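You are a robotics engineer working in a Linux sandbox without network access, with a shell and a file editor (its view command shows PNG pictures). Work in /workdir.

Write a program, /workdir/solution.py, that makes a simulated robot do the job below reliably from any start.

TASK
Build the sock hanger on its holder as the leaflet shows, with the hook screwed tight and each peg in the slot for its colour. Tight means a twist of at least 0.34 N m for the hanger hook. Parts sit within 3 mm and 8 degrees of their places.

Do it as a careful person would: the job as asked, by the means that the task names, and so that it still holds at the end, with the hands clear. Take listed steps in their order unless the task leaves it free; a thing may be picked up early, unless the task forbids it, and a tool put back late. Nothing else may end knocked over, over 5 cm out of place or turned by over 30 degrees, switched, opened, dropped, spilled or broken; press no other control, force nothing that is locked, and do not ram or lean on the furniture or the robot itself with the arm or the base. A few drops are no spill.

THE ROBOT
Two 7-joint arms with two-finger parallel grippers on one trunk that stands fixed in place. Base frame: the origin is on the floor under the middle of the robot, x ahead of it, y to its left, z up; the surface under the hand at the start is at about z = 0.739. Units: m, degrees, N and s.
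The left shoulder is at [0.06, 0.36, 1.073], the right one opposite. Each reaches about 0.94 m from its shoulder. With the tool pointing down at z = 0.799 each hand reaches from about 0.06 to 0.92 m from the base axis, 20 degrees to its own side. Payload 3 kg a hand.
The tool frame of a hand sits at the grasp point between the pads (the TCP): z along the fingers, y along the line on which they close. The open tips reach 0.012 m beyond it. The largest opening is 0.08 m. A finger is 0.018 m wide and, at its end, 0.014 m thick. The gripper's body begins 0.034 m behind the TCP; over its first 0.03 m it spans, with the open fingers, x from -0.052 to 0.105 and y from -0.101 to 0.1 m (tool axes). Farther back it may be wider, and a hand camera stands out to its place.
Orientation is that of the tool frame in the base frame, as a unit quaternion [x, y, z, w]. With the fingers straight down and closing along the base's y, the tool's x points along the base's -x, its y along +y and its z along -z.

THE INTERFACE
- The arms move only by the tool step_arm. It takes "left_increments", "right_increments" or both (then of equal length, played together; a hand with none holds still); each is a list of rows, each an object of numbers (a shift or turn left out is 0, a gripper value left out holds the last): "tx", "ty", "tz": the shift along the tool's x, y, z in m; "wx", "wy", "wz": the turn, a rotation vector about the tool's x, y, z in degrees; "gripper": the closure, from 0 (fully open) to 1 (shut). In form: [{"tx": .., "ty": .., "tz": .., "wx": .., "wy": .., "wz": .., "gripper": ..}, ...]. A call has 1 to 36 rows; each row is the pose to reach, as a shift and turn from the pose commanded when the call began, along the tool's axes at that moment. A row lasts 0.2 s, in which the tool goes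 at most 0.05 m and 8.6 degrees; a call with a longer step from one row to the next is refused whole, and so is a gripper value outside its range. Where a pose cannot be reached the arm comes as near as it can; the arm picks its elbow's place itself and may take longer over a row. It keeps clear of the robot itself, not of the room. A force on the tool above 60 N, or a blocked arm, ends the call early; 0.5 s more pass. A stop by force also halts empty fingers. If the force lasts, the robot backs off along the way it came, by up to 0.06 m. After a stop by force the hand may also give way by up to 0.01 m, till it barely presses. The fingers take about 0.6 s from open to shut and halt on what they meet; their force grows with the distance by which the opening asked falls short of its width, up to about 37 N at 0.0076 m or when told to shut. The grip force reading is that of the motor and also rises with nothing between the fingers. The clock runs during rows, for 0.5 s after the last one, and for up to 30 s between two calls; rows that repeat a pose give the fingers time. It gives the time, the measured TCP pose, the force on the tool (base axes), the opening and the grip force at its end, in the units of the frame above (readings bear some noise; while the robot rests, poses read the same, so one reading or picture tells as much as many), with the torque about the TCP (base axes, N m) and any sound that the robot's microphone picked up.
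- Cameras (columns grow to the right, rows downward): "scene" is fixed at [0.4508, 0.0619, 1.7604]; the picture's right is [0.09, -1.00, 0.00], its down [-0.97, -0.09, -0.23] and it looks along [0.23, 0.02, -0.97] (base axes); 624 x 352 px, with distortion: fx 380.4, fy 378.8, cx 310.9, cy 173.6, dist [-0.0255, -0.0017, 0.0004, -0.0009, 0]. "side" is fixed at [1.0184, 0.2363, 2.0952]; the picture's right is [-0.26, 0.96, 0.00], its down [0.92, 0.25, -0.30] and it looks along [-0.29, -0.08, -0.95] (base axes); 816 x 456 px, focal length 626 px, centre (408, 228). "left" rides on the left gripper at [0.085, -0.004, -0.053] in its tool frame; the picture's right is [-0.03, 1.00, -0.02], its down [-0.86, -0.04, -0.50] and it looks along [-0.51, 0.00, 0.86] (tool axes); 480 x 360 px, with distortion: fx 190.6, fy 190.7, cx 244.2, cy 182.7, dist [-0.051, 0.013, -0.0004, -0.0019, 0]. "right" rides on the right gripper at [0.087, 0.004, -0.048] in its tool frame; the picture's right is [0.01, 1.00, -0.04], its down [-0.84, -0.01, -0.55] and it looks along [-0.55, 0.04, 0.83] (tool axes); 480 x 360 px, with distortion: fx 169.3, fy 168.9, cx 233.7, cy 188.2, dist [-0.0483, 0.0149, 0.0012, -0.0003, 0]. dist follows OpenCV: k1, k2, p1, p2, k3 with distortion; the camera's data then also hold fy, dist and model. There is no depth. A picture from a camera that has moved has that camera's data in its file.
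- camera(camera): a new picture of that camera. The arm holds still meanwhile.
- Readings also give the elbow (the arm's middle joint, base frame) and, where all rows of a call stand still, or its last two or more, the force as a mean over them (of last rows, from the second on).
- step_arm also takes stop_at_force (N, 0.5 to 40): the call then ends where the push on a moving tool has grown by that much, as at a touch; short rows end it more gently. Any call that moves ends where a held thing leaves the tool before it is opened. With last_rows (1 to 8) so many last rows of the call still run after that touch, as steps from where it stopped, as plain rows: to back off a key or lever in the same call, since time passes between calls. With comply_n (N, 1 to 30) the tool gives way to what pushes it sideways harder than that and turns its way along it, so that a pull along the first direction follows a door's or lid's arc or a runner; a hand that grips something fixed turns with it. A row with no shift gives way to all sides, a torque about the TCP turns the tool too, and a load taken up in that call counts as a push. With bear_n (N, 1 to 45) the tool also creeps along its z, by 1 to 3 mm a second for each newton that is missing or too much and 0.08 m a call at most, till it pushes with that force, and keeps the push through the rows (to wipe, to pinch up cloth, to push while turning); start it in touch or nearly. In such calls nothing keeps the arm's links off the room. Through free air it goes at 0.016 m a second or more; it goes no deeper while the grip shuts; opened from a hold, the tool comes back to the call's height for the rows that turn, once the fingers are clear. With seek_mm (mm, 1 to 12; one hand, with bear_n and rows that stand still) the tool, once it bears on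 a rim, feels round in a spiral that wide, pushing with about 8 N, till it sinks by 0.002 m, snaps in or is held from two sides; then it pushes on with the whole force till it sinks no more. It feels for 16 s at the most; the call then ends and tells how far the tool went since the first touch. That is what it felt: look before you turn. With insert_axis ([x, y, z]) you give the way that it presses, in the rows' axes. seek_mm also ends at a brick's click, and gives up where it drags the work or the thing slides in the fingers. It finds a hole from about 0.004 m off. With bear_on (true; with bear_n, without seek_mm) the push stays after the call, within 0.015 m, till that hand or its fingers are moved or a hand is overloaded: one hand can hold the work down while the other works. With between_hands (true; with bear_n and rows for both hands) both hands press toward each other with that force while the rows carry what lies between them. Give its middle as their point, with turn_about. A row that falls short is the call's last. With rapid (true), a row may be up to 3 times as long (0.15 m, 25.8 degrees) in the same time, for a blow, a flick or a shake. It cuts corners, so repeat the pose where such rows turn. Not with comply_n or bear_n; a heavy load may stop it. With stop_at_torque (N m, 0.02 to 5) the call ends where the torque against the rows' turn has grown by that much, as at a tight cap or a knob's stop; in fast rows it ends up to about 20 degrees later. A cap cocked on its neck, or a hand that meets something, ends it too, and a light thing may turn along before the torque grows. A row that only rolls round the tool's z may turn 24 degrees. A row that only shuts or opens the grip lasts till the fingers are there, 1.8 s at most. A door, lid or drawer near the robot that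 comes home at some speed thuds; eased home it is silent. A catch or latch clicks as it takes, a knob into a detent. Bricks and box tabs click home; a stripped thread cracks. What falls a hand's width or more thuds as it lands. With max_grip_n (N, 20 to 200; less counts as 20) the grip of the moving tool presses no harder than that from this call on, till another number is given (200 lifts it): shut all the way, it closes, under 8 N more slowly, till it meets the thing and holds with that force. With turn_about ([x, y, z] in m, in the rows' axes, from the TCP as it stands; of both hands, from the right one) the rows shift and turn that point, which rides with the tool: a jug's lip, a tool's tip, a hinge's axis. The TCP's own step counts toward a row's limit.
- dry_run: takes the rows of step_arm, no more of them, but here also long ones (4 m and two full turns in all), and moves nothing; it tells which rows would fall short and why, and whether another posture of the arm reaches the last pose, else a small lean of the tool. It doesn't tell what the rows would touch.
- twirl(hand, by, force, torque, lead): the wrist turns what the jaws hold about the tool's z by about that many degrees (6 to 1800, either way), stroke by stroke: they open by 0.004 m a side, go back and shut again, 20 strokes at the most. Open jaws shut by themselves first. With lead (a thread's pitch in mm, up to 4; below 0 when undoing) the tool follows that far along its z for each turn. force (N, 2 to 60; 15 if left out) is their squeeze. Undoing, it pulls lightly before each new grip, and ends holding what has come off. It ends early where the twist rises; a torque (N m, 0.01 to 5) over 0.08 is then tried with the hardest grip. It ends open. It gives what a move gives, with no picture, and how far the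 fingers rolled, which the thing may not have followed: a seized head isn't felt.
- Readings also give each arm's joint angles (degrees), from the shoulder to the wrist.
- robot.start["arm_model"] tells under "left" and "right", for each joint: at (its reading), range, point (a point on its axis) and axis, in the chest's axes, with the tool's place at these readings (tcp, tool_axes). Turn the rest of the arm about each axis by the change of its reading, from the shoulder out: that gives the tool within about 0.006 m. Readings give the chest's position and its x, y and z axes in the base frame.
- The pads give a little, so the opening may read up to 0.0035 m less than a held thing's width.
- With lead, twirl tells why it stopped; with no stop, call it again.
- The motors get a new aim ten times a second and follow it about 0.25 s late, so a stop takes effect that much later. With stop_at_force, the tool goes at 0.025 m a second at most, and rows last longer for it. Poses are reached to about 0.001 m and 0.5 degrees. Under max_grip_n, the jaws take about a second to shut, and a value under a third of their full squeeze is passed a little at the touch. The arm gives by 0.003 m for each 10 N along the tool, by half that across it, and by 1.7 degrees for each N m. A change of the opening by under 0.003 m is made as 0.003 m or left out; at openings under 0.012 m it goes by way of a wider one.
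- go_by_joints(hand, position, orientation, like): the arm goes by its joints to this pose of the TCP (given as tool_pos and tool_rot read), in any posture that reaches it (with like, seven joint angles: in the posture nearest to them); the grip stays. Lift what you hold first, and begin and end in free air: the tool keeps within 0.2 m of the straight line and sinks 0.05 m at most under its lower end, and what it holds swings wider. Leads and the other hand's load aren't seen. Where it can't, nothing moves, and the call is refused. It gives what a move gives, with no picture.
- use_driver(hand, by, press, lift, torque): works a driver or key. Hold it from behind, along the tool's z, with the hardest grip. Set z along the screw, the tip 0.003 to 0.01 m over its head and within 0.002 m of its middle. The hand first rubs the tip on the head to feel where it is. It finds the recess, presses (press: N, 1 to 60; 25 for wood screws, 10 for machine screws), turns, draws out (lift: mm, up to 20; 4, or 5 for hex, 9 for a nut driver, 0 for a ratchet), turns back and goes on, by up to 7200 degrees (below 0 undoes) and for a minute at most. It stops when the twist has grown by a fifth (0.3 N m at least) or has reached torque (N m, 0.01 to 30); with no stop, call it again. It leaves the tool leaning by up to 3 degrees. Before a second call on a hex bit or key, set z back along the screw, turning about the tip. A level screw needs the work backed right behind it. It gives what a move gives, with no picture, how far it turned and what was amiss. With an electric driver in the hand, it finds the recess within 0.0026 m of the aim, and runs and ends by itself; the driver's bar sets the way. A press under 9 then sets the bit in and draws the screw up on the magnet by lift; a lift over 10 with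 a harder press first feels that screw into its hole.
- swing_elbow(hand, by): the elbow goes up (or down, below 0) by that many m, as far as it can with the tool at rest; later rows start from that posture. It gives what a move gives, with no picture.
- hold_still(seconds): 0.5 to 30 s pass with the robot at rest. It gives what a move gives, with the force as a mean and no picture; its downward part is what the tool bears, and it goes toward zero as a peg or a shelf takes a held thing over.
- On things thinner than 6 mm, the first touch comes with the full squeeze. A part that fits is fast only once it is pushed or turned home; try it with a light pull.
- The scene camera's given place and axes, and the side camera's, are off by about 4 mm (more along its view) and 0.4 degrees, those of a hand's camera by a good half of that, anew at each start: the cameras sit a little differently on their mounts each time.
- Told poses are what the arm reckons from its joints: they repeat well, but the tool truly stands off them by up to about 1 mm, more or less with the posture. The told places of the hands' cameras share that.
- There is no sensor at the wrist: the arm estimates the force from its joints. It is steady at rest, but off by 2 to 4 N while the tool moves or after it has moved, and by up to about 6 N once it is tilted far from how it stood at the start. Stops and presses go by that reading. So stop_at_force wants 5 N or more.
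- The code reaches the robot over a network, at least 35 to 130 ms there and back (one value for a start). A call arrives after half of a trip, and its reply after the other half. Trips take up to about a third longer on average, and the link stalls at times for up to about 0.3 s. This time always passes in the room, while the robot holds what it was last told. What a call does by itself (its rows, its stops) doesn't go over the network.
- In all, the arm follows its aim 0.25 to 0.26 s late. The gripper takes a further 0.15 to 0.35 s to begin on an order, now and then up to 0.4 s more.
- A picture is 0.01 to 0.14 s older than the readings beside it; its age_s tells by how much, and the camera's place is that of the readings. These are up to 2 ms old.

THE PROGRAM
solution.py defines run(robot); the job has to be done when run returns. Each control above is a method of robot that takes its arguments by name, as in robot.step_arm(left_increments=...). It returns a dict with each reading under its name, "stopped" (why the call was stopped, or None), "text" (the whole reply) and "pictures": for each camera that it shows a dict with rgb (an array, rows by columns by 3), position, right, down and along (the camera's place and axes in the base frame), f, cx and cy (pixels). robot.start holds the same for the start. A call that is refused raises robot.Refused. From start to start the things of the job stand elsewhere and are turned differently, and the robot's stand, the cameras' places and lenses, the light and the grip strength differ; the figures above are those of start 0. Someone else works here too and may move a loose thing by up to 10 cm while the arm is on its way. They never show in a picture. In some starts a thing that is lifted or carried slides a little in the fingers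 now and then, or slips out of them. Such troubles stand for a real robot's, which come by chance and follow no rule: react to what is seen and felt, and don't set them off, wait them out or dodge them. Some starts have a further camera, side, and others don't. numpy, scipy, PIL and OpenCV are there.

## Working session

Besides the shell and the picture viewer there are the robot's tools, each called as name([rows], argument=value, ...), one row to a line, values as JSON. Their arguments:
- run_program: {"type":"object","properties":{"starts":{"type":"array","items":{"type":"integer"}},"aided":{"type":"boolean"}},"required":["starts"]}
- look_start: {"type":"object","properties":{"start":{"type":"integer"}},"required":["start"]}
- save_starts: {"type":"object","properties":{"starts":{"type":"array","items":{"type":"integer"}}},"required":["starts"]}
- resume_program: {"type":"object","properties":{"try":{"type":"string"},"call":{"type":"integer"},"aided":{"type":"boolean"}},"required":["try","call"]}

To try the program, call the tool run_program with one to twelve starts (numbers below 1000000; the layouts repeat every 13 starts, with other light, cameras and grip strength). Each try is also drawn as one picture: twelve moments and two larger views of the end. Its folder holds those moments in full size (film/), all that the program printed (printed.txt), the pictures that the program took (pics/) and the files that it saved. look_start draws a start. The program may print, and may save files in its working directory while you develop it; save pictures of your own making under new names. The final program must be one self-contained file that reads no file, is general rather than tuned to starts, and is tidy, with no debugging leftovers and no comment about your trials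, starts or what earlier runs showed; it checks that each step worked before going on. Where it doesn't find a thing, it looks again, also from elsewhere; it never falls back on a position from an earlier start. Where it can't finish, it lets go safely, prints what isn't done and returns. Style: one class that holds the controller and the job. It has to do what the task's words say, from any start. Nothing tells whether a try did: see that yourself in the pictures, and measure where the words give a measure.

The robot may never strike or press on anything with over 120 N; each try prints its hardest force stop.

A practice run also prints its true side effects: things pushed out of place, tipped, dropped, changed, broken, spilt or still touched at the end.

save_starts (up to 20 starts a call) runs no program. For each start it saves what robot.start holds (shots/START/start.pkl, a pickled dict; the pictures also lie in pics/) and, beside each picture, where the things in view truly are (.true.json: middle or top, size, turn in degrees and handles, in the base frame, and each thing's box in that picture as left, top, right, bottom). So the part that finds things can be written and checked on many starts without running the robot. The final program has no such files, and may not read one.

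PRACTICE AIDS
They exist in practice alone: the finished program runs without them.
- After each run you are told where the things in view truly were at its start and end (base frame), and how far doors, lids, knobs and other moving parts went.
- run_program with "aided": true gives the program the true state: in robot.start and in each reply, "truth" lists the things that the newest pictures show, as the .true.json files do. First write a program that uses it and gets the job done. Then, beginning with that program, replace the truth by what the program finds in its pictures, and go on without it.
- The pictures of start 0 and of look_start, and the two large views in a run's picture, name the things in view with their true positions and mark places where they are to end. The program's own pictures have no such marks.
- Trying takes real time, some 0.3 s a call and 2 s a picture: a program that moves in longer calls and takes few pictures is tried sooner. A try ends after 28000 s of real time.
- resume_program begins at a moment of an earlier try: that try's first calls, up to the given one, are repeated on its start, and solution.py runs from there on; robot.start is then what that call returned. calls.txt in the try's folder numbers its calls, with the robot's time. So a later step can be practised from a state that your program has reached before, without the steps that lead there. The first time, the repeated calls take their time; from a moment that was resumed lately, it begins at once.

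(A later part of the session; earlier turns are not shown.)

```bash
cd /workdir; head -c 28000 src/p6_job.py
```

```text
# ------------------------------------------------------------------------------ the job

class HangerBuilder:
    """Drives the arms and builds the hanger."""

    def __init__(self, robot):
        self.robot = robot
        self.reading = robot.start
        self.mounts = {hand: np.eye(4) for hand in HANDS}
        self.balances = {hand: np.ones(3) for hand in HANDS}
        self.table, self.scale = TABLE_HEIGHT, 1.0
        self.holder = self.leaflet = self.ground = None
        self.parts, self.seats, self.failed_moves = [], [], []
        self.load = None
        self.aims = {hand: self.tool(hand) for hand in HANDS}

    # Moving

    def tool(self, hand):
        pose = shift(self.reading[hand + "_tool_pos"])
        pose[:3, :3] = Rotation.from_quat(self.reading[hand + "_tool_rot"]).as_matrix()
        return pose

    def opening(self, hand):
        return self.reading[hand + "_grip_width"]

    def play(self, hand, poses, opening=None, **options):
        """Runs the tool through the poses; tells whether nothing stopped it."""
        for first in range(0, len(poses), 20):
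            some = poses[first:first + 20]
            rows = rows_for(self.aims[hand], some)
            if opening is not None:
                rows = [{**row, "gripper": float(np.clip(1 - opening / FULL_OPENING, 0, 1))} for row in rows]
            self.reading = self.robot.step_arm(**{hand + "_increments": rows}, **options)
            if self.load and self.load.hand == hand:
                self.load.part.pose = self.tool(hand) @ self.load.in_tool
            followed = "stop_at_force" in options or "bear_n" not in options and self.arrived(hand, some[-1])
            if self.reading["stopped"] or not followed:
                self.aims[hand] = self.tool(hand)
                return False
            self.aims[hand] = blend(some[-1], self.tool(hand), 0 if "stop_at_force" in options else 0.3)
        return True

    def go(self, hand, target, step=0.04, **options):
        return self.play(hand, route(hand, self.aims[hand], target, step), **options)

    def grip(self, hand, opening):
        return self.play(hand, [self.aims[hand]], opening)

    def hover(self, hand, pose, height):
        """A pose at least that far over another, where the hand may open wide."""
        heights = self.surroundings()[-1]
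        return shift(max(height, lift_needed(hand, pose[None], FULL_OPENING, heights)[0] + 5 * MM) * Z) @ pose

    def height_over(self, hand, target):
        return self.tool(hand)[2, 3] - target[2, 3]

    def push(self, hand):
        return self.reading[hand + "_ft_force"][2]

    def press(self, hand, target, force):
        """Lowers the tool until it bottoms, with about that force at most; tells whether it reached the target."""
        free = self.go(hand, shift(4 * MM * Z) @ target, 5 * MM, stop_at_force=force)
        for _ in range(3):
            if free and self.height_over(hand, target) > MM:
                deeper = shift(-(self.height_over(hand, target) + 6 * MM) * Z) @ self.aims[hand]
                free = self.go(hand, deeper, 2 * MM, stop_at_force=float(np.clip(force - self.push(hand), 7, force)))
        self.relax(hand)
        return self.height_over(hand, target) < 2.5 * MM

    def relax(self, hand):
        """Takes the push off a tool that bears on something, and leaves it where it is."""
        if self.push(hand) > 5:
            self.go(hand, shift(-MM * Z) @ self.tool(hand))

    def feel_in(self, hand):
        """Feels round for the hole on whose rim the load bears."""
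        down = -self.aims[hand][2, :3]
        self.play(hand, [self.aims[hand]] * 3, bear_n=10, seek_mm=4, insert_axis=down.tolist())
        self.aims[hand] = shift(-GIVE_PER_NEWTON * self.push(hand) * Z) @ self.tool(hand)
        self.relax(hand)

    def work_in(self, hand, target, force):
        """Presses the tool down to the target, feeling for the way where it catches; tells whether it got there."""
        if self.press(hand, target, force):
            return True
        if self.load and not self.holding():
            return False
        self.feel_in(hand)
        return self.press(hand, shift((self.tool(hand) - target)[:3, 3] * (1, 1, 0)) @ target, max(force, 15))

    def others(self, *parts):
        return [other for other in self.parts if all(other is not part for part in parts)]

    def surroundings(self, *but):
        return relief(self.others(*but), self.table, self.scale)

    def path_to(self, hand, target):
        """Poses that lead to the target over everything that is in the way."""
        start, load = self.aims[hand], self.load if self.load and self.load.hand == hand else None
        heights = self.surroundings(load and load.part)[-1]
        line = np.array([start] + route(hand, start, target, 0.015))
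        lifts = np.max([lift_needed(hand, line, opening, heights) for opening in (0.01, 0.045, FULL_OPENING)], 0)
        if load:
            points = apply(load.in_tool, self.scale * part_points(load.part.kind))
            lifts = np.maximum(lifts, depth_in(heights, placed(line, points)).max(1))
        level = (line[:, 2, 3] + lifts).max() + 0.012 if len(line) > 3 else 0
        corners = [start] + [shift(max(level - pose[2, 3], 0) * Z) @ pose for pose in (start, target)] + [target]
        legs = [route(hand, a, b) + [b] for a, b in zip(corners, corners[1:]) if not np.allclose(a, b)]
        return sum(legs, [])[:-1] or [target]

    def arrived(self, hand, target):
        distance, angle = gap(self.tool(hand), target)
        return distance < 5 * MM and angle < 3

    def is_parked(self, hand):
        return np.linalg.norm(self.tool(hand)[:3, 3] - PARKED * (1, SIDES[hand], 1)) < 0.03

    def park(self, hand):
        if not self.is_parked(hand):
            self.play(hand, self.path_to(hand, pointing_down(PARKED * (1, SIDES[hand], 1))))

    def straighten(self, hand):
        """Gives an arm its plain posture again if its elbow has wandered far to the side."""
        if abs(self.reading[hand + "_joint angles"][2]) > 55:
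            self.park(hand)
            pose = {name: list(self.reading[hand + key]) for name, key in (("position", "_tool_pos"), ("orientation", "_tool_rot"))}
            with suppress(self.robot.Refused):
                self.reading = self.robot.go_by_joints(hand=hand, like=PARKED_JOINTS, **pose)
                self.aims[hand] = self.tool(hand)

    def travel(self, hand, target, opening=None):
        """Takes a hand to a pose in free air, with the other hand out of the way; an empty one feels its way down."""
        self.park(HANDS[hand == "left"])
        if self.load is None:
            self.straighten(hand)
        descent = 0 if self.load else max(self.table + CLEAR_HEIGHT - target[2, 3], 0)
        if self.play(hand, self.path_to(hand, shift(descent * Z) @ target), opening) and descent:
            self.go(hand, target, 5 * MM, stop_at_force=12)
        return self.arrived(hand, target)

    # Looking

    def look(self, hand):
        picture = self.robot.camera(camera=hand)["pictures"][hand]
        return make_view(picture, hand, self.tool(hand), self.opening(hand), self.mounts[hand], self.balances[hand])

    def look_at(self, point, distance, yaw=0.0, pitch=0.0, hands=HANDS):
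        """A picture of a point from about that distance, with the tool turned about so."""
        options = np.array(list(product(range(-40, 41, 20), (-10, 0, 10, 20, 30), (20, 30, 40), (1, 1.25, 1.6, 2, 2.6))))
        tools = np.array([pointing_down(point, yaw + more, lean)
                          @ shift(-CAMERA_IN_TOOL - times * distance * turn(Y, -angle)[:3, 2])
                          for more, lean, angle, times in options])
        prices = np.abs(options - (0, pitch, 30, 1)) @ (1 / 20, 1 / 10, 1 / 20, 6)
        maps = self.surroundings()
        costs = np.array([prices + pose_costs(hand, shift(-0.02 * Z) @ tools, FULL_OPENING, maps)
                          + 2 * self.is_parked(hand) for hand in hands])
        number, best = np.unravel_index(costs.argmin(), costs.shape)
        if np.isfinite(costs.min()):
            self.travel(hands[number], tools[best], FULL_OPENING)
        return self.look(hands[number])

    def overview(self, attempt):
        """Pictures of the whole table, from somewhat other places at each attempt."""
        views = []
        for hand, x, y in OVERVIEW:
            place = (x, y, 1.05) + 0.05 * np.sin(2 * attempt) * (X + Y)
            self.travel(hand, pointing_down(place, 0, -10), FULL_OPENING)
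            views.append(self.look(hand))
        return views

    def survey(self):
        """Finds the holder, calibrates the hand cameras on it and finds all other things."""
        views = []
        for attempt in range(3):
            views += self.overview(attempt)
            for hand in HANDS:
                self.balances[hand][:] = white_balance([view.rgb for view in views if view.hand == hand])
            if self.holder is None:
                views += self.calibrate(views)
            if self.holder is not None:
                self.parts = [self.holder] + find_racks(views, self.table, self.scale)
                self.leaflet = find_leaflet(views, self.table, self.scale, self.parts)
                pegs = [part for part in self.parts if part.kind == "peg"]
                tops = [colour_at(views, apply(peg.pose, MM * SIZE.head_height * Z)) for peg in pegs]
                if self.leaflet is not None and sum(top is not None for top in tops) == 12:
                    break
        else:
            raise RuntimeError("the holder, the racks or the leaflet can't be found")
        for peg, colour in zip(pegs, share_out_colours(tops)):
            peg.colour = colour
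        self.parts.append(self.leaflet)
        missing = []
        for kinds, colour in ((["hub", "hook"], "teal"), (["arm"] * 4, "white")):
            for part in find_loose(kinds, colour, views, self.table, self.scale, self.parts):
                self.parts.append(part)
                kinds.remove(part.kind)
            missing += [new_part(kind, self.holder.pose, colour) for kind in kinds]
        self.ground = table_top(self.parts, self.holder.pose[:3, 3], self.scale)
        for part in missing:
            self.search(part)

    def calibrate(self, views):
        """Measures the holder, the kit's scale and the cameras' mounts from close by."""
        found = fit_holder(holder_guesses(views), views)
        if found.share < 0.45:
            return []
        pose = found.holder.pose
        leaflet = find_leaflet(views, pose[2, 3], found.scale, [found.holder])
        self.parts = [part for part in (found.holder, leaflet) if part is not None]
        close = [self.look_at(apply(pose, 0.04 * Z), distance, SIDES[hand] * yaw, pitch, [hand]) for hand in HANDS
                 for distance, yaw, pitch in ((0.21, 45, 0), (0.21, 0, 20), (0.19, -45, 0), (0.21, -120, 0))]
        found = fit_holder([shift(lift * MM * Z) @ pose for lift in (-7, 0, 7)], views + close)
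        if found.share > 0.55:
            self.holder, self.scale, self.table = found.holder, found.scale, found.holder.pose[2, 3]
            for hand in HANDS:
                self.mounts[hand][:] = found.mounts[hand]
        return close

    def read_leaflet(self):
        for yaw in (0, 25, -25):
            order = read_plan(self.look_at(apply(self.leaflet.pose, PLAN_VIEW), 0.2, yaw, 15), self.leaflet)
            if order is not None:
                return order
        raise RuntimeError("the leaflet's colours can't be read")

    def lay_out(self, colours):
        """The seats of all parts, grouped in the leaflet's steps."""
        s, size = SIZE, self.scale * MM

        def seat(kind, colour, name, on, place, depth, yaw=0):
            return new_place(turn(Z, yaw) @ shift(size * place), on, size * depth, kind=kind, colour=colour, name=name)

        holder = new_place(self.holder.pose, part=self.holder)
        hub = seat("hub", "teal", "hub", holder, (s.socket_top - s.hub_bottom) * Z, s.hub_bottom)
        arm_place = (s.hub_hole_at - s.tenon_at) * X + s.arm_seat * Z
        arms = [seat("arm", "white", f"arm {n + 1}", hub, arm_place, s.hub_top - s.arm_seat, 90 * n) for n in range(4)]
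        hook_height = s.arm_seat + s.arm_top
        hook = seat("hook", "teal", "hook", hub, hook_height * Z, s.stud_top - hook_height)
        pegs = [[seat("peg", colour, f"{colour} peg of {arm.name}", arm,
                      (s.slot_first + slot * s.slot_pitch) * X + s.arm_top * Z, s.peg_length) for arm in arms]
                for slot, colour in enumerate(colours)]
        return [[hub], arms, [hook], *pegs]

    def with_pegs(self, part):
        """A part together with the pegs that hang in it."""
        return [part] + [peg for peg in self.parts if peg.carrier is part]

    def refit(self, body, views, freedom, guesses=None, pivot=None):
        """Fits parts anew from guessed poses of the first one; tells whether the pictures show them."""
        trials = [[new_part(part.kind, guess @ inverse(body[0].pose) @ part.pose) for part in body]
                  for guess in guesses or [body[0].pose]]
        results = [fit(trial, views, self.scale, freedom, (6, 4, 3, 2, 2), self.others(*body),
                       None if pivot is None else shift(apply(trial[0].pose, pivot))) for trial in trials]
        shares = [result.share * (result.count >= 12) for result in results]
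        if max(shares) > 0.55:
            for part, found in zip(body, trials[np.argmax(shares)]):
                part.pose = found.pose
        return max(shares) > 0.55

    def follow(self, place, views):
        """Measures anew a part that sits in its place, within the play that it has there."""
        part, tenon = place.part, self.scale * MM * SIZE.tenon_at * X
        if part.kind == "rack":
            return self.refit(self.with_pegs(part), views, (2, 2, 0, 0, 0, 1.5))
        if part.kind != "arm":
            turns = [pose_of(place) @ turn(Z, angle) for angle in (0, -2, 2)]
            return self.refit([part], views, (0.5, 0.5, 0, 0, 0, 1.5), turns)
        swings = [pose_of(place) @ shift(tenon) @ turn(Z, angle) @ shift(-tenon) for angle in range(-9, 10, 3)]
        return self.refit(self.with_pegs(part), views, (1.5, 1.5, 0, 0, 0, 2), [part.pose] + swings, tenon)

    def shows_colour(self, part, views):
        if part.kind == "peg" and part.pose[2, 2] > 0.9:
            rgb = colour_at(views, apply(part.pose, MM * SIZE.head_height * Z))
            return rgb is not None and nearest_colour(rgb) == part.colour
        matches = [evidence(view, part.colour, self.table, self.scale, self.others(part)) for view in views]
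        score, area = silhouette_score(part, views, matches, self.scale)
        return score > 0.2 * area

    def confirm(self, part, views):
        """Tells whether a loose part still is about where it was, and measures it anew."""
        if part.carrier is not None:
            shown = self.refit(self.with_pegs(part.carrier), views, (3, 3, 0, 0, 0, 2))
        else:
            lean = 0 if is_upright(part) else 1
            guesses = look_alikes(part) if abs(part.pose[2, 2]) > 0.7 else None
            shown = self.refit([part], views, (4, 4, lean / 5, lean, lean, 4), guesses)
        in_shade = part.kind == "arm" and abs(part.pose[2, 0]) > 0.9
        return shown and (in_shade or self.shows_colour(part, views))

    def search(self, part):
        """Looks for a part that isn't where it was thought to be: first around there, then all over the table."""
        rack, near, tried = part.carrier, np.r_[part.pose[:2, 3], self.table], []
        self.parts = self.others(part) if rack is None else self.parts
        views = [self.look_at(near, 0.3, yaw) for yaw in (-70, 70)]
        if rack is not None and rack.kind == "rack":
            if refind_rack(self.with_pegs(rack), views, self.table, self.scale, self.parts) and self.confirm(part, views):
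                return True
        self.parts, part.carrier = self.others(part), None
        for attempt in range(3):
            views += self.overview(attempt - 1) if attempt else []
            ground = cv2.dilate(self.ground, np.ones((61 + 70 * attempt,) * 2))
            places = colour_spots(part.colour, views, near, ground, self.scale, self.parts)
            for place in [place for place in places if all(np.linalg.norm(place - other) > 0.04 for other in tried)][:3]:
                close = [self.look_at(place, 0.16, yaw) for yaw in (-110, 0, 110)]
                part.pose = find_tumbled(part, close, place, self.table, self.scale, self.parts)
                if part.pose is not None:
                    self.take_note(part, close[-1])
                    return True
                views += close
                tried += [place] if attempt else []
        return False

    def take_note(self, part, view):
        """Adds a part that was found again; a peg may have dropped into a slot, and its own slot is as good as any."""
        empty = [seat for seat in self.seats if seat.kind == "peg" and seat.part is None]
        for slot in self.rack_slots() + empty if part.kind == "peg" and part.pose[2, 2] > 0.95 else ():
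            *aside, height = (inverse(pose_of(slot)) @ part.pose)[:3, 3]
            if np.linalg.norm(aside) < 8 * MM and -5 * MM < height < 50 * MM:
                part.pose, part.carrier = shift(max(height, 0) * Z) @ pose_of(slot), slot.on.part
                self.parts.append(part)
                if slot.colour == part.colour and self.sits(part, slot, view):
                    slot.part = part
                elif slot.colour is not None and height < 15 * MM:
                    raise RuntimeError(f"a {part.colour} peg is stuck halfway in a slot")
                return
        self.parts.append(part)

    # Planning

    def rack_slots(self):
        """The empty slots of the racks."""
        slots = [new_place(local, new_place(rack.pose, part=rack), self.scale * MM * SIZE.peg_length, colour=None)
                 for rack in self.parts if rack.kind == "rack" for local in rack_places(np.eye(4), self.scale)]
        return [slot for slot in slots if all(gap(pose_of(slot), other.pose)[0] > 0.015 for other in self.parts)]

    def stations(self, part, maps):
        """Places where a part can be put down to be taken anew, each with a way round for it."""
        places = []
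        if part.kind != "peg" or part.pose[2, 2] < 0.9:
            spots = map(new_place, free_spots(part, maps, self.ground, self.holder.pose[:3, 3], self.scale))
            places += [(spot, way) for spot in spots for way in ways_down(part, spot.local, self.scale)]
        if part.kind == "peg":
            places += product(self.rack_slots(), ways_in("peg"))
        return places

    def way_out(self, part, others):
        """The shift that gets a part out from under the others, or None."""
        if part.carrier is not None:
            return 0 * Z
        roofs, walls = (relief([other for other in others if other.kind not in kinds], self.table, self.scale)[0]
                        for kinds in (["holder"], ["hub", "arm", "hook"]))
        return way_free(part, self.scale, roofs, walls, self.holder.pose[:3, 3])

    def taking_costs(self, part, grips, *more):
        """Costs by hand and grip of taking a part from among the others, and more."""
        others = self.others(part) + list(more)
        way = self.way_out(part, others)
        if way is None:
            return np.full((len(HANDS), len(grips.poses)), np.inf)
        poses = [shift(share * way) @ part.pose for share in np.linspace(0, 1, 5 if way.any() else 1)]
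        costs = holding_costs(poses, grips, relief(others, self.table, self.scale)).max(0) + REGRIP_COST * way.any()
        for failed in self.failed_moves:
            if failed.part is part:
                costs[HANDS.index(failed.hand)] += [3 * (gap(grip, failed.grip)[1] < 8) for grip in grips.poses]
        return costs

    def plan(self, part, seats, aside=False):
        """For each seat, the part's next move on its cheapest way there.

        With aside, that move ends on a spot that will stay clear of the hanger.
        """
        grips, maps = firm_grips(part.kind, self.scale), self.surroundings(part)
        start = self.taking_costs(part, grips)
        ends = [[(seat, way) for way in ways_in(part.kind)] for seat in seats]
        goals = [ending_costs(ways, grips, maps) + fitting_costs(part.kind, ways, grips) for ways in ends]
        moves = [cheapest_move(part, grips, ways, start + costs + (np.inf if aside else 0)) for ways, costs in zip(ends, goals)]
        if max(move.cost for move in moves) < 2 * REGRIP_COST:
            return moves
        if aside:
            maps = relief(self.others(part) + [stand_in(seat) for seat in self.seats[:5]], self.table, self.scale)
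        stops = self.stations(part, maps)
        stop_costs = ending_costs(stops, grips, maps)
        onward = np.array([onward_costs(costs, stops, stop_costs) for costs in goals])[..., None, None]
        moves = [cheapest_move(part, grips, stops, start + stop_costs + rest, move) for move, rest in zip(moves, onward)]
        if min(move.cost for move in moves) < ROUGH_COST or part.carrier is not None:
            return moves
        grips = rough_grips(part, self.scale)
        best = np.argsort(self.taking_costs(part, grips).min(0))[:60]
        grips = grip_set(*(values[best] for values in vars(grips).values()))
        totals = self.taking_costs(part, grips) + ending_costs(stops, grips, maps) + ROUGH_COST / 2
        totals[[place.on is not None or tilt_between(place.local @ way, part.pose) > 3 for place, way in stops]] = np.inf
        return [cheapest_move(part, grips, stops, totals + rest.clip(0, ROUGH_COST), move) for move, rest in zip(moves, onward)]

    def hemmed_in_by(self, seat, loose):
        """The loose parts that will be hard to take once a seat is filled."""
        near = [part for part in loose if seat.kind in ("hub", "arm") and part.kind in ("arm", "hook")
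                and gap(part.pose, pose_of(seat))[0] < 0.28]
        return [part for part, grips in ((part, firm_grips(part.kind, self.scale)) for part in near)
                if self.taking_costs(part, grips, stand_in(seat)).min() >= self.taking_costs(part, grips).min() + 5]

    def next_move(self, seats):
        """The move to make for a step's empty seats, with the loose parts shared out among them, or None."""
        loose = self.others(*(seat.part for seat in self.seats))
        wanted = [part for part in loose if (part.kind, part.colour) == (seats[0].kind, seats[0].colour)]
        in_the_way = [self.hemmed_in_by(seat, loose) for seat in seats]
        options = [self.plan(part, seats) for part in wanted]
        costs = np.reshape([[min(move.cost, 1000) for move in row] for row in options], (-1, len(seats)))
        allowed = [(i, j) for i, j in np.argwhere(costs < 1000) if all(part is wanted[i] for part in in_the_way[j])]
        shared_out = [pair for pair in zip(*linear_sum_assignment(costs)) if pair in allowed and costs[pair] < ROUGH_COST / 2]
        if allowed:
            i, j = max(shared_out, key=costs.item) if shared_out else min(allowed, key=costs.item)
            return options[i][j]
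        moves = [move for part in loose if any(part is other for other in sum(in_the_way, [])) for move in
                 self.plan(part, [seat for seat in self.seats if seat.kind == part.kind and seat.part is None], aside=True)]
        moves = [move for move in moves if np.isfinite(move.cost)] or [options[i][j] for i, j in np.argwhere(costs < 1000)]
        return min(moves, key=lambda move: move.cost, default=None)

    # Handling parts

    def holding(self):
        return self.opening(self.load.hand) > 2.5 * MM

    def reach_for(self, hand, target, opening):
        """Brings the open fingers down round a part; tells whether nothing was in their way."""
        self.grip(hand, opening)
        if self.go(hand, shift(0.04 * Z) @ target, 0.02):
            self.go(hand, target, 5 * MM, stop_at_force=9)
        return gap(self.tool(hand), target)[0] < 3 * MM

    def pick(self, move):
        """Takes the part; gives None if it has to be planned for anew, else whether it is held."""
        hand, part = move.hand, move.part
        above = self.hover(hand, part.pose @ move.grip, 0.06)
        if self.travel(hand, above, FULL_OPENING) and not self.confirm(part, [self.look(hand)]):
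            if not self.confirm(part, [self.look_at(middle_of(part, self.scale), 0.2, yaw) for yaw in (-45, 45)]):
                self.search(part)
                return None
            self.travel(hand, above, FULL_OPENING)
        if not self.arrived(hand, above):
            return False
        target, way = part.pose @ move.grip, self.way_out(part, self.others(part))
        cost = pose_costs(hand, target[None], move.opening, self.surroundings(part))[0]
        if way is None or np.isinf(cost) or gap(above, target)[1] > 20:
            return None
        if self.reach_for(hand, target, move.opening):
            self.grip(hand, 0.0)
            self.load = Record(move=move, part=part, hand=hand, in_tool=inverse(move.grip), way_out=way)
            if self.holding() and (move.rough or abs(self.opening(hand) - move.width) < 3.5 * MM):
                return True
        self.let_go(move)
        return False

    def lift_out(self, move):
        hand, part = move.hand, move.part
        if self.load.way_out.any():
            self.go(hand, shift(DRAG_HEIGHT * Z) @ self.aims[hand], 5 * MM, stop_at_force=6)
            self.go(hand, shift(self.load.way_out) @ self.aims[hand], 5 * MM, stop_at_force=10)
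        self.go(hand, shift((0.025 if part.carrier is None else 0.085) * Z) @ self.aims[hand], 0.012)
        part.carrier = None

    def aim(self, move):
        """Brings the load over its place by a picture that shows both; gives the tool's end pose, or None."""
        hand, part, place = move.hand, move.part, move.place
        above = shift((0.03 if place.on is None else place.depth + 8 * MM) * Z)
        target = pose_of(place) @ move.way @ inverse(self.load.in_tool)
        for _ in range(3):
            if not (self.holding() and self.travel(hand, above @ target) and self.holding()):
                return None
            if place.on is None:
                return target
            view = self.look(hand)
            self.load.in_tool = measure_held(part, view, self.scale, self.others(part))
            self.follow(place.on, [view])
            before, target = target, pose_of(place) @ move.way @ inverse(self.load.in_tool)
            distance, angle = gap(before, target)
            if distance < 4 * MM and angle < 3:
                break
            nearly_in = shift((3 * MM + place.depth / 6) * Z) @ target
            if np.isinf(pose_costs(hand, nearly_in[None], move.opening, self.surroundings(part))[0]):
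                return None
        self.play(hand, route(hand, self.aims[hand], above @ target, 5 * MM) + [above @ target])
        return target if self.holding() else None

    def insert(self, move, target):
        """Lowers the load into its place, feeling for the way where it catches; tells whether it went in."""
        hand, place = move.hand, move.place
        if place.on is None:
            self.press(hand, target, 7)
            return self.holding()
        if move.part.kind == "peg":
            # Once in the push fit, a peg can't be drawn back without lifting the hanger.
            if not self.go(hand, shift(PUSH_FIT_LENGTH * Z) @ target, 5 * MM, stop_at_force=7) and self.holding():
                self.feel_in(hand)
            entered = self.height_over(hand, target) < place.depth - 0.02
            if entered and self.holding():
                self.press(hand, target, 36 if place.on.part.kind == "arm" else 7)
            return entered
        if move.part.kind == "hook":
  
```

```bash
cd /workdir; tail -c +28001 src/p6_job.py | head -c 29000
```

```text
          target = shift((place.depth - MM) * Z) @ target
        return self.work_in(hand, target, 7) and self.holding()

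    def deliver(self, move):
        """Puts the load in its place, aiming anew each time that it misses; tells whether it is in."""
        for _ in range(3):
            target = self.aim(move)
            if target is None:
                return False
            if self.insert(move, target):
                return True
            self.go(move.hand, shift((move.place.depth + 8 * MM) * Z) @ self.aims[move.hand], 0.012)
        return False

    def put_aside(self, move):
        """Changes a move so that it puts the load down to be taken anew, and does so; tells whether it is down."""
        maps = self.surroundings(move.part)
        stops = self.stations(move.part, maps)
        tools = np.reshape([pose_of(place) @ way @ inverse(self.load.in_tool) for place, way in stops], (-1, 4, 4))
        costs = pose_costs(move.hand, shift(3 * MM * Z) @ tools, move.opening, maps)
        while self.holding() and np.isfinite(costs).any():
            best = costs.argmin()
            move.place, move.way = stops[best]
            if self.deliver(move):
                return True
            costs[np.linalg.norm((tools - tools[best])[:, :3, 3], axis=1) < 0.04] = np.inf
        return False

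    def let_go(self, move):
        self.load = None
        if self.opening(move.hand) < move.opening - 2 * MM:
            self.grip(move.hand, max(move.opening, self.opening(move.hand) + 8 * MM))
        self.go(move.hand, self.hover(move.hand, self.aims[move.hand], 0.045), 0.015)

    def twist(self, hand):
        return self.reading[hand + "_wrist_torque"][2]

    def tighten(self, hand, idle_twist):
        """Turns the held hook on by single degrees; tells whether the twist rose to tight."""
        for _ in range(25):
            self.play(hand, [self.aims[hand] @ turn(Z, 1.0)])
            twists = [self.twist(hand) - idle_twist]
            while len(twists) < 3 and np.mean(twists) > TIGHT_TWIST - 0.1:
                self.play(hand, [self.aims[hand]])
                twists.append(self.twist(hand) - idle_twist)
            if len(twists) == 3 and np.mean(twists) > TIGHT_TWIST:
                return True
        return False

    def screw(self, move):
        """Runs the hook down the stud in half turns, letting go of its ring to go back; tells whether it is tight."""
        hand, hook, idle_twists = move.hand, move.part, [self.twist(move.hand)]
        pose = shift([*pose_of(move.place)[:2, 3], hook.pose[2, 3]]) @ turn(Z, heading(hook.pose[:3, 0]))
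        grip = inverse(pose) @ self.aims[hand]
        for stroke in range(22):
            by = max(SIDES[hand] * posture(hand, pose @ grip).roll + 100, 10)
            turns = [pose @ turn(Z, -angle) @ shift(-self.scale * THREAD_LEAD * angle / 360 * Z)
                     for angle in np.linspace(0, by, int(by / 8) + 2)]
            if self.play(hand, [shift(-MM * Z) @ turned @ grip for turned in turns], stop_at_torque=0.3):
                idle_twists.append(self.twist(hand))
            elif self.holding() and self.tighten(hand, np.median(idle_twists)):
                return True
            pose = shift(turns[-1][:3, 3]) @ turn(Z, heading(hook.pose[:3, 0]))
            grip = max((move.grip, move.grip @ turn(Z, 180)), key=lambda g: SIDES[hand] * posture(hand, pose @ g).roll)
            load, self.load, hook.pose = self.load, None, pose
            self.grip(hand, 0.06)
            self.go(hand, pose @ grip)
            if stroke % 3 == 1 and self.refit([hook], [self.look(hand)], (0.3, 0.3, 3, 0, 0, 5)):
                pose = shift([*pose[:2, 3], hook.pose[2, 3]]) @ turn(Z, heading(pose[:3, 0]))
                self.go(hand, pose @ grip)
            self.grip(hand, 0.0)
            self.load, load.in_tool = load, inverse(grip)
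            if not self.holding():
                break
        return False

    def height_in_place(self, part, place, view):
        """How far over its place a picture shows the part, or None if it isn't there."""
        self.follow(place.on, [view])
        wanted = pose_of(place)
        if part.kind == "hook":
            wanted = shift(wanted[:3, 3]) @ turn(Z, heading(part.pose[:3, 0]))
        guesses = [shift(z * MM * Z) @ wanted for z in range(0, 30 if part.kind == "peg" else 1, 4)]
        freedom = {"arm": (2, 2, 2, 0.3, 0.3, 3), "peg": (0.2, 0.2, 2, 0, 0, 0)}.get(part.kind, (0.2, 0.2, 2, 0, 0, 3))
        if not (self.refit([part], [view], freedom, guesses) and self.shows_colour(part, [view]) and is_upright(part)):
            return None
        return part.pose[2, 3] - wanted[2, 3]

    def push_home(self, peg, place):
        """Presses on the middle of a peg's head with the tips of the shut fingers."""
        top = apply(pose_of(place), self.scale * MM * SIZE.head_height * Z)
        tools = np.array([pointing_down(top, yaw, pitch) @ shift(-TIP_EDGE * (np.sign(pitch), 1, 1))
                          for yaw, pitch in product(range(0, 360, 10), (0, -15, 15))])
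        maps = self.surroundings(peg)
        costs = np.array([pose_costs(hand, tools, 0.0, maps) + self.is_parked(hand) for hand in HANDS])
        number, best = np.unravel_index(costs.argmin(), costs.shape)
        hand, target = HANDS[number], tools[best]
        if np.isfinite(costs.min()) and self.travel(hand, self.hover(hand, target, 0.045), 0.0):
            self.work_in(hand, target, 40)
            self.go(hand, self.hover(hand, target, 0.045), 0.015)

    def sits(self, part, place, view):
        """Tells whether the part is in its place, looking again if in doubt; a peg that stands proud is pushed home."""
        for yaw in (0, 60, -60, None):
            height = self.height_in_place(part, place, view)
            if height is not None and abs(height) < (1.8 if part.kind == "peg" else 2.5) * MM:
                part.pose = levelled(shift(-height * Z) @ part.pose)
                return True
            if yaw is None:
                return False
            if place.on.part.kind == "arm" and (height is not None or yaw):
                self.push_home(part, place)
            view = self.look_at(pose_of(place)[:3, 3], 0.16, yaw)

    def carry_out(self, move):
        """Takes a part to its place, and sees that it is there or else where it went."""
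        hand, part = move.hand, move.part
        picked = self.pick(move)
        if not picked:
            self.failed_moves += [move] if picked is False else []
            return
        done = part.kind == "hook" and move.place.on is not None and gap(part.pose, pose_of(move.place))[0] < 0.016
        if not done:
            self.lift_out(move)
            done = self.deliver(move)
        if not done and self.grip(hand, 0.0) and self.holding():
            self.failed_moves.append(move)
            done = self.put_aside(move)
        place = move.place
        if done and part.kind == "hook" and place.on is not None:
            done = self.screw(move)
        self.let_go(move)
        if done and place.on is not None and place.on.part.kind == "arm" and gap(part.pose, pose_of(place))[0] > 2.5 * MM:
            self.push_home(part, place)
        if done and place.on is None and not move.rough:
            part.pose = pose_of(place)
        elif done and place.on is not None and self.sits(part, place, self.look(hand)):
            place.part = part
            part.carrier = place.on.part if part.kind == "peg" else None
        else:
            self.search(part)

    def square_up(self):
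        """Lines the hub and the arms up with the holder; they all have some play. Tells whether they are square."""
        hub, *arms = self.seats[:5]
        for attempt in range(9):
            view = self.look_at(apply(self.holder.pose, 0.08 * Z), 0.22, 0, -10)
            for place in (hub.on, *arms):
                self.follow(place, [view])
            turns = np.abs([heading((inverse(pose_of(hub) @ arm.local) @ arm.part.pose)[:3, 0]) for arm in arms])
            if attempt == 8 or attempt and turns.max() < 0.8 + 0.08 * attempt:
                return turns.max() < 2
            self.swing(arms[turns.argmax()])

    def swing(self, seat):
        """Leads an arm's end between loose fingers to both of the hub's stops and back, which centres it in the hub."""
        centre, grips = pose_of(seat.on), firm_grips("arm", self.scale)
        poses = [centre @ turn(Z, angle) @ seat.local for angle in (SOCKET_PLAY, -SOCKET_PLAY, 0.3)]
        costs = holding_costs([seat.part.pose] + poses, grips, self.surroundings(*self.with_pegs(seat.part))).max(0)
        costs += [[self.is_parked(hand)] for hand in HANDS] + np.where(grips.poses[:, 0, 3] > 0.045, 0, np.inf)
        move = cheapest_move(seat.part, grips, [(seat, np.eye(4))], costs[None])
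        if np.isinf(move.cost):
            return
        hand, target = move.hand, seat.part.pose @ move.grip
        if self.travel(hand, self.hover(hand, target, 0.05), move.opening):
            if self.reach_for(hand, target, move.opening):
                self.grip(hand, move.width + 1.5 * MM)
                for pose in poses:
                    self.go(hand, pose @ move.grip, 3 * MM, stop_at_force=10)
            self.let_go(move)

    # The job

    def do_step(self, seats):
        """Fills the seats of one step of the leaflet."""
        kind, colour, self.failed_moves = seats[0].kind, seats[0].colour, []
        for _ in range(12 + 4 * len(seats)):
            empty = [seat for seat in seats if seat.part is None]
            if not empty:
                return
            move = self.next_move(empty)
            known = sum((part.kind, part.colour) == (kind, colour) for part in self.parts)
            if move is not None:
                self.carry_out(move)
            elif known == len(seats) or not self.search(new_part(kind, self.holder.pose, colour)):
                break
        if any(seat.part is None for seat in seats):
            raise RuntimeError(f"no {colour} {kind} could be brought to its seat")

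    def build(self):
        self.survey()
        steps = self.lay_out(self.read_leaflet())
        self.seats = sum(steps, [])
        for seats in steps:
            self.do_step(seats)
        if not self.square_up():
            raise RuntimeError("the arms don't line up with the holder")

    def work(self):
        """Builds the hanger as far as that can be done, and ends with the hands empty and clear."""
        try:
            self.build()
        except (RuntimeError, self.robot.Refused) as trouble:
            empty = ", ".join(seat.name for seat in self.seats if seat.part is None) if self.seats else "all"
            print(f"The hanger isn't finished: {trouble}. Parts not in place: {empty or 'none'}.")
            if self.load is not None:
                self.put_aside(self.load.move)
                self.let_go(self.load.move)
        for hand in HANDS:
            self.park(hand)


def run(robot):
    HangerBuilder(robot).work()
```

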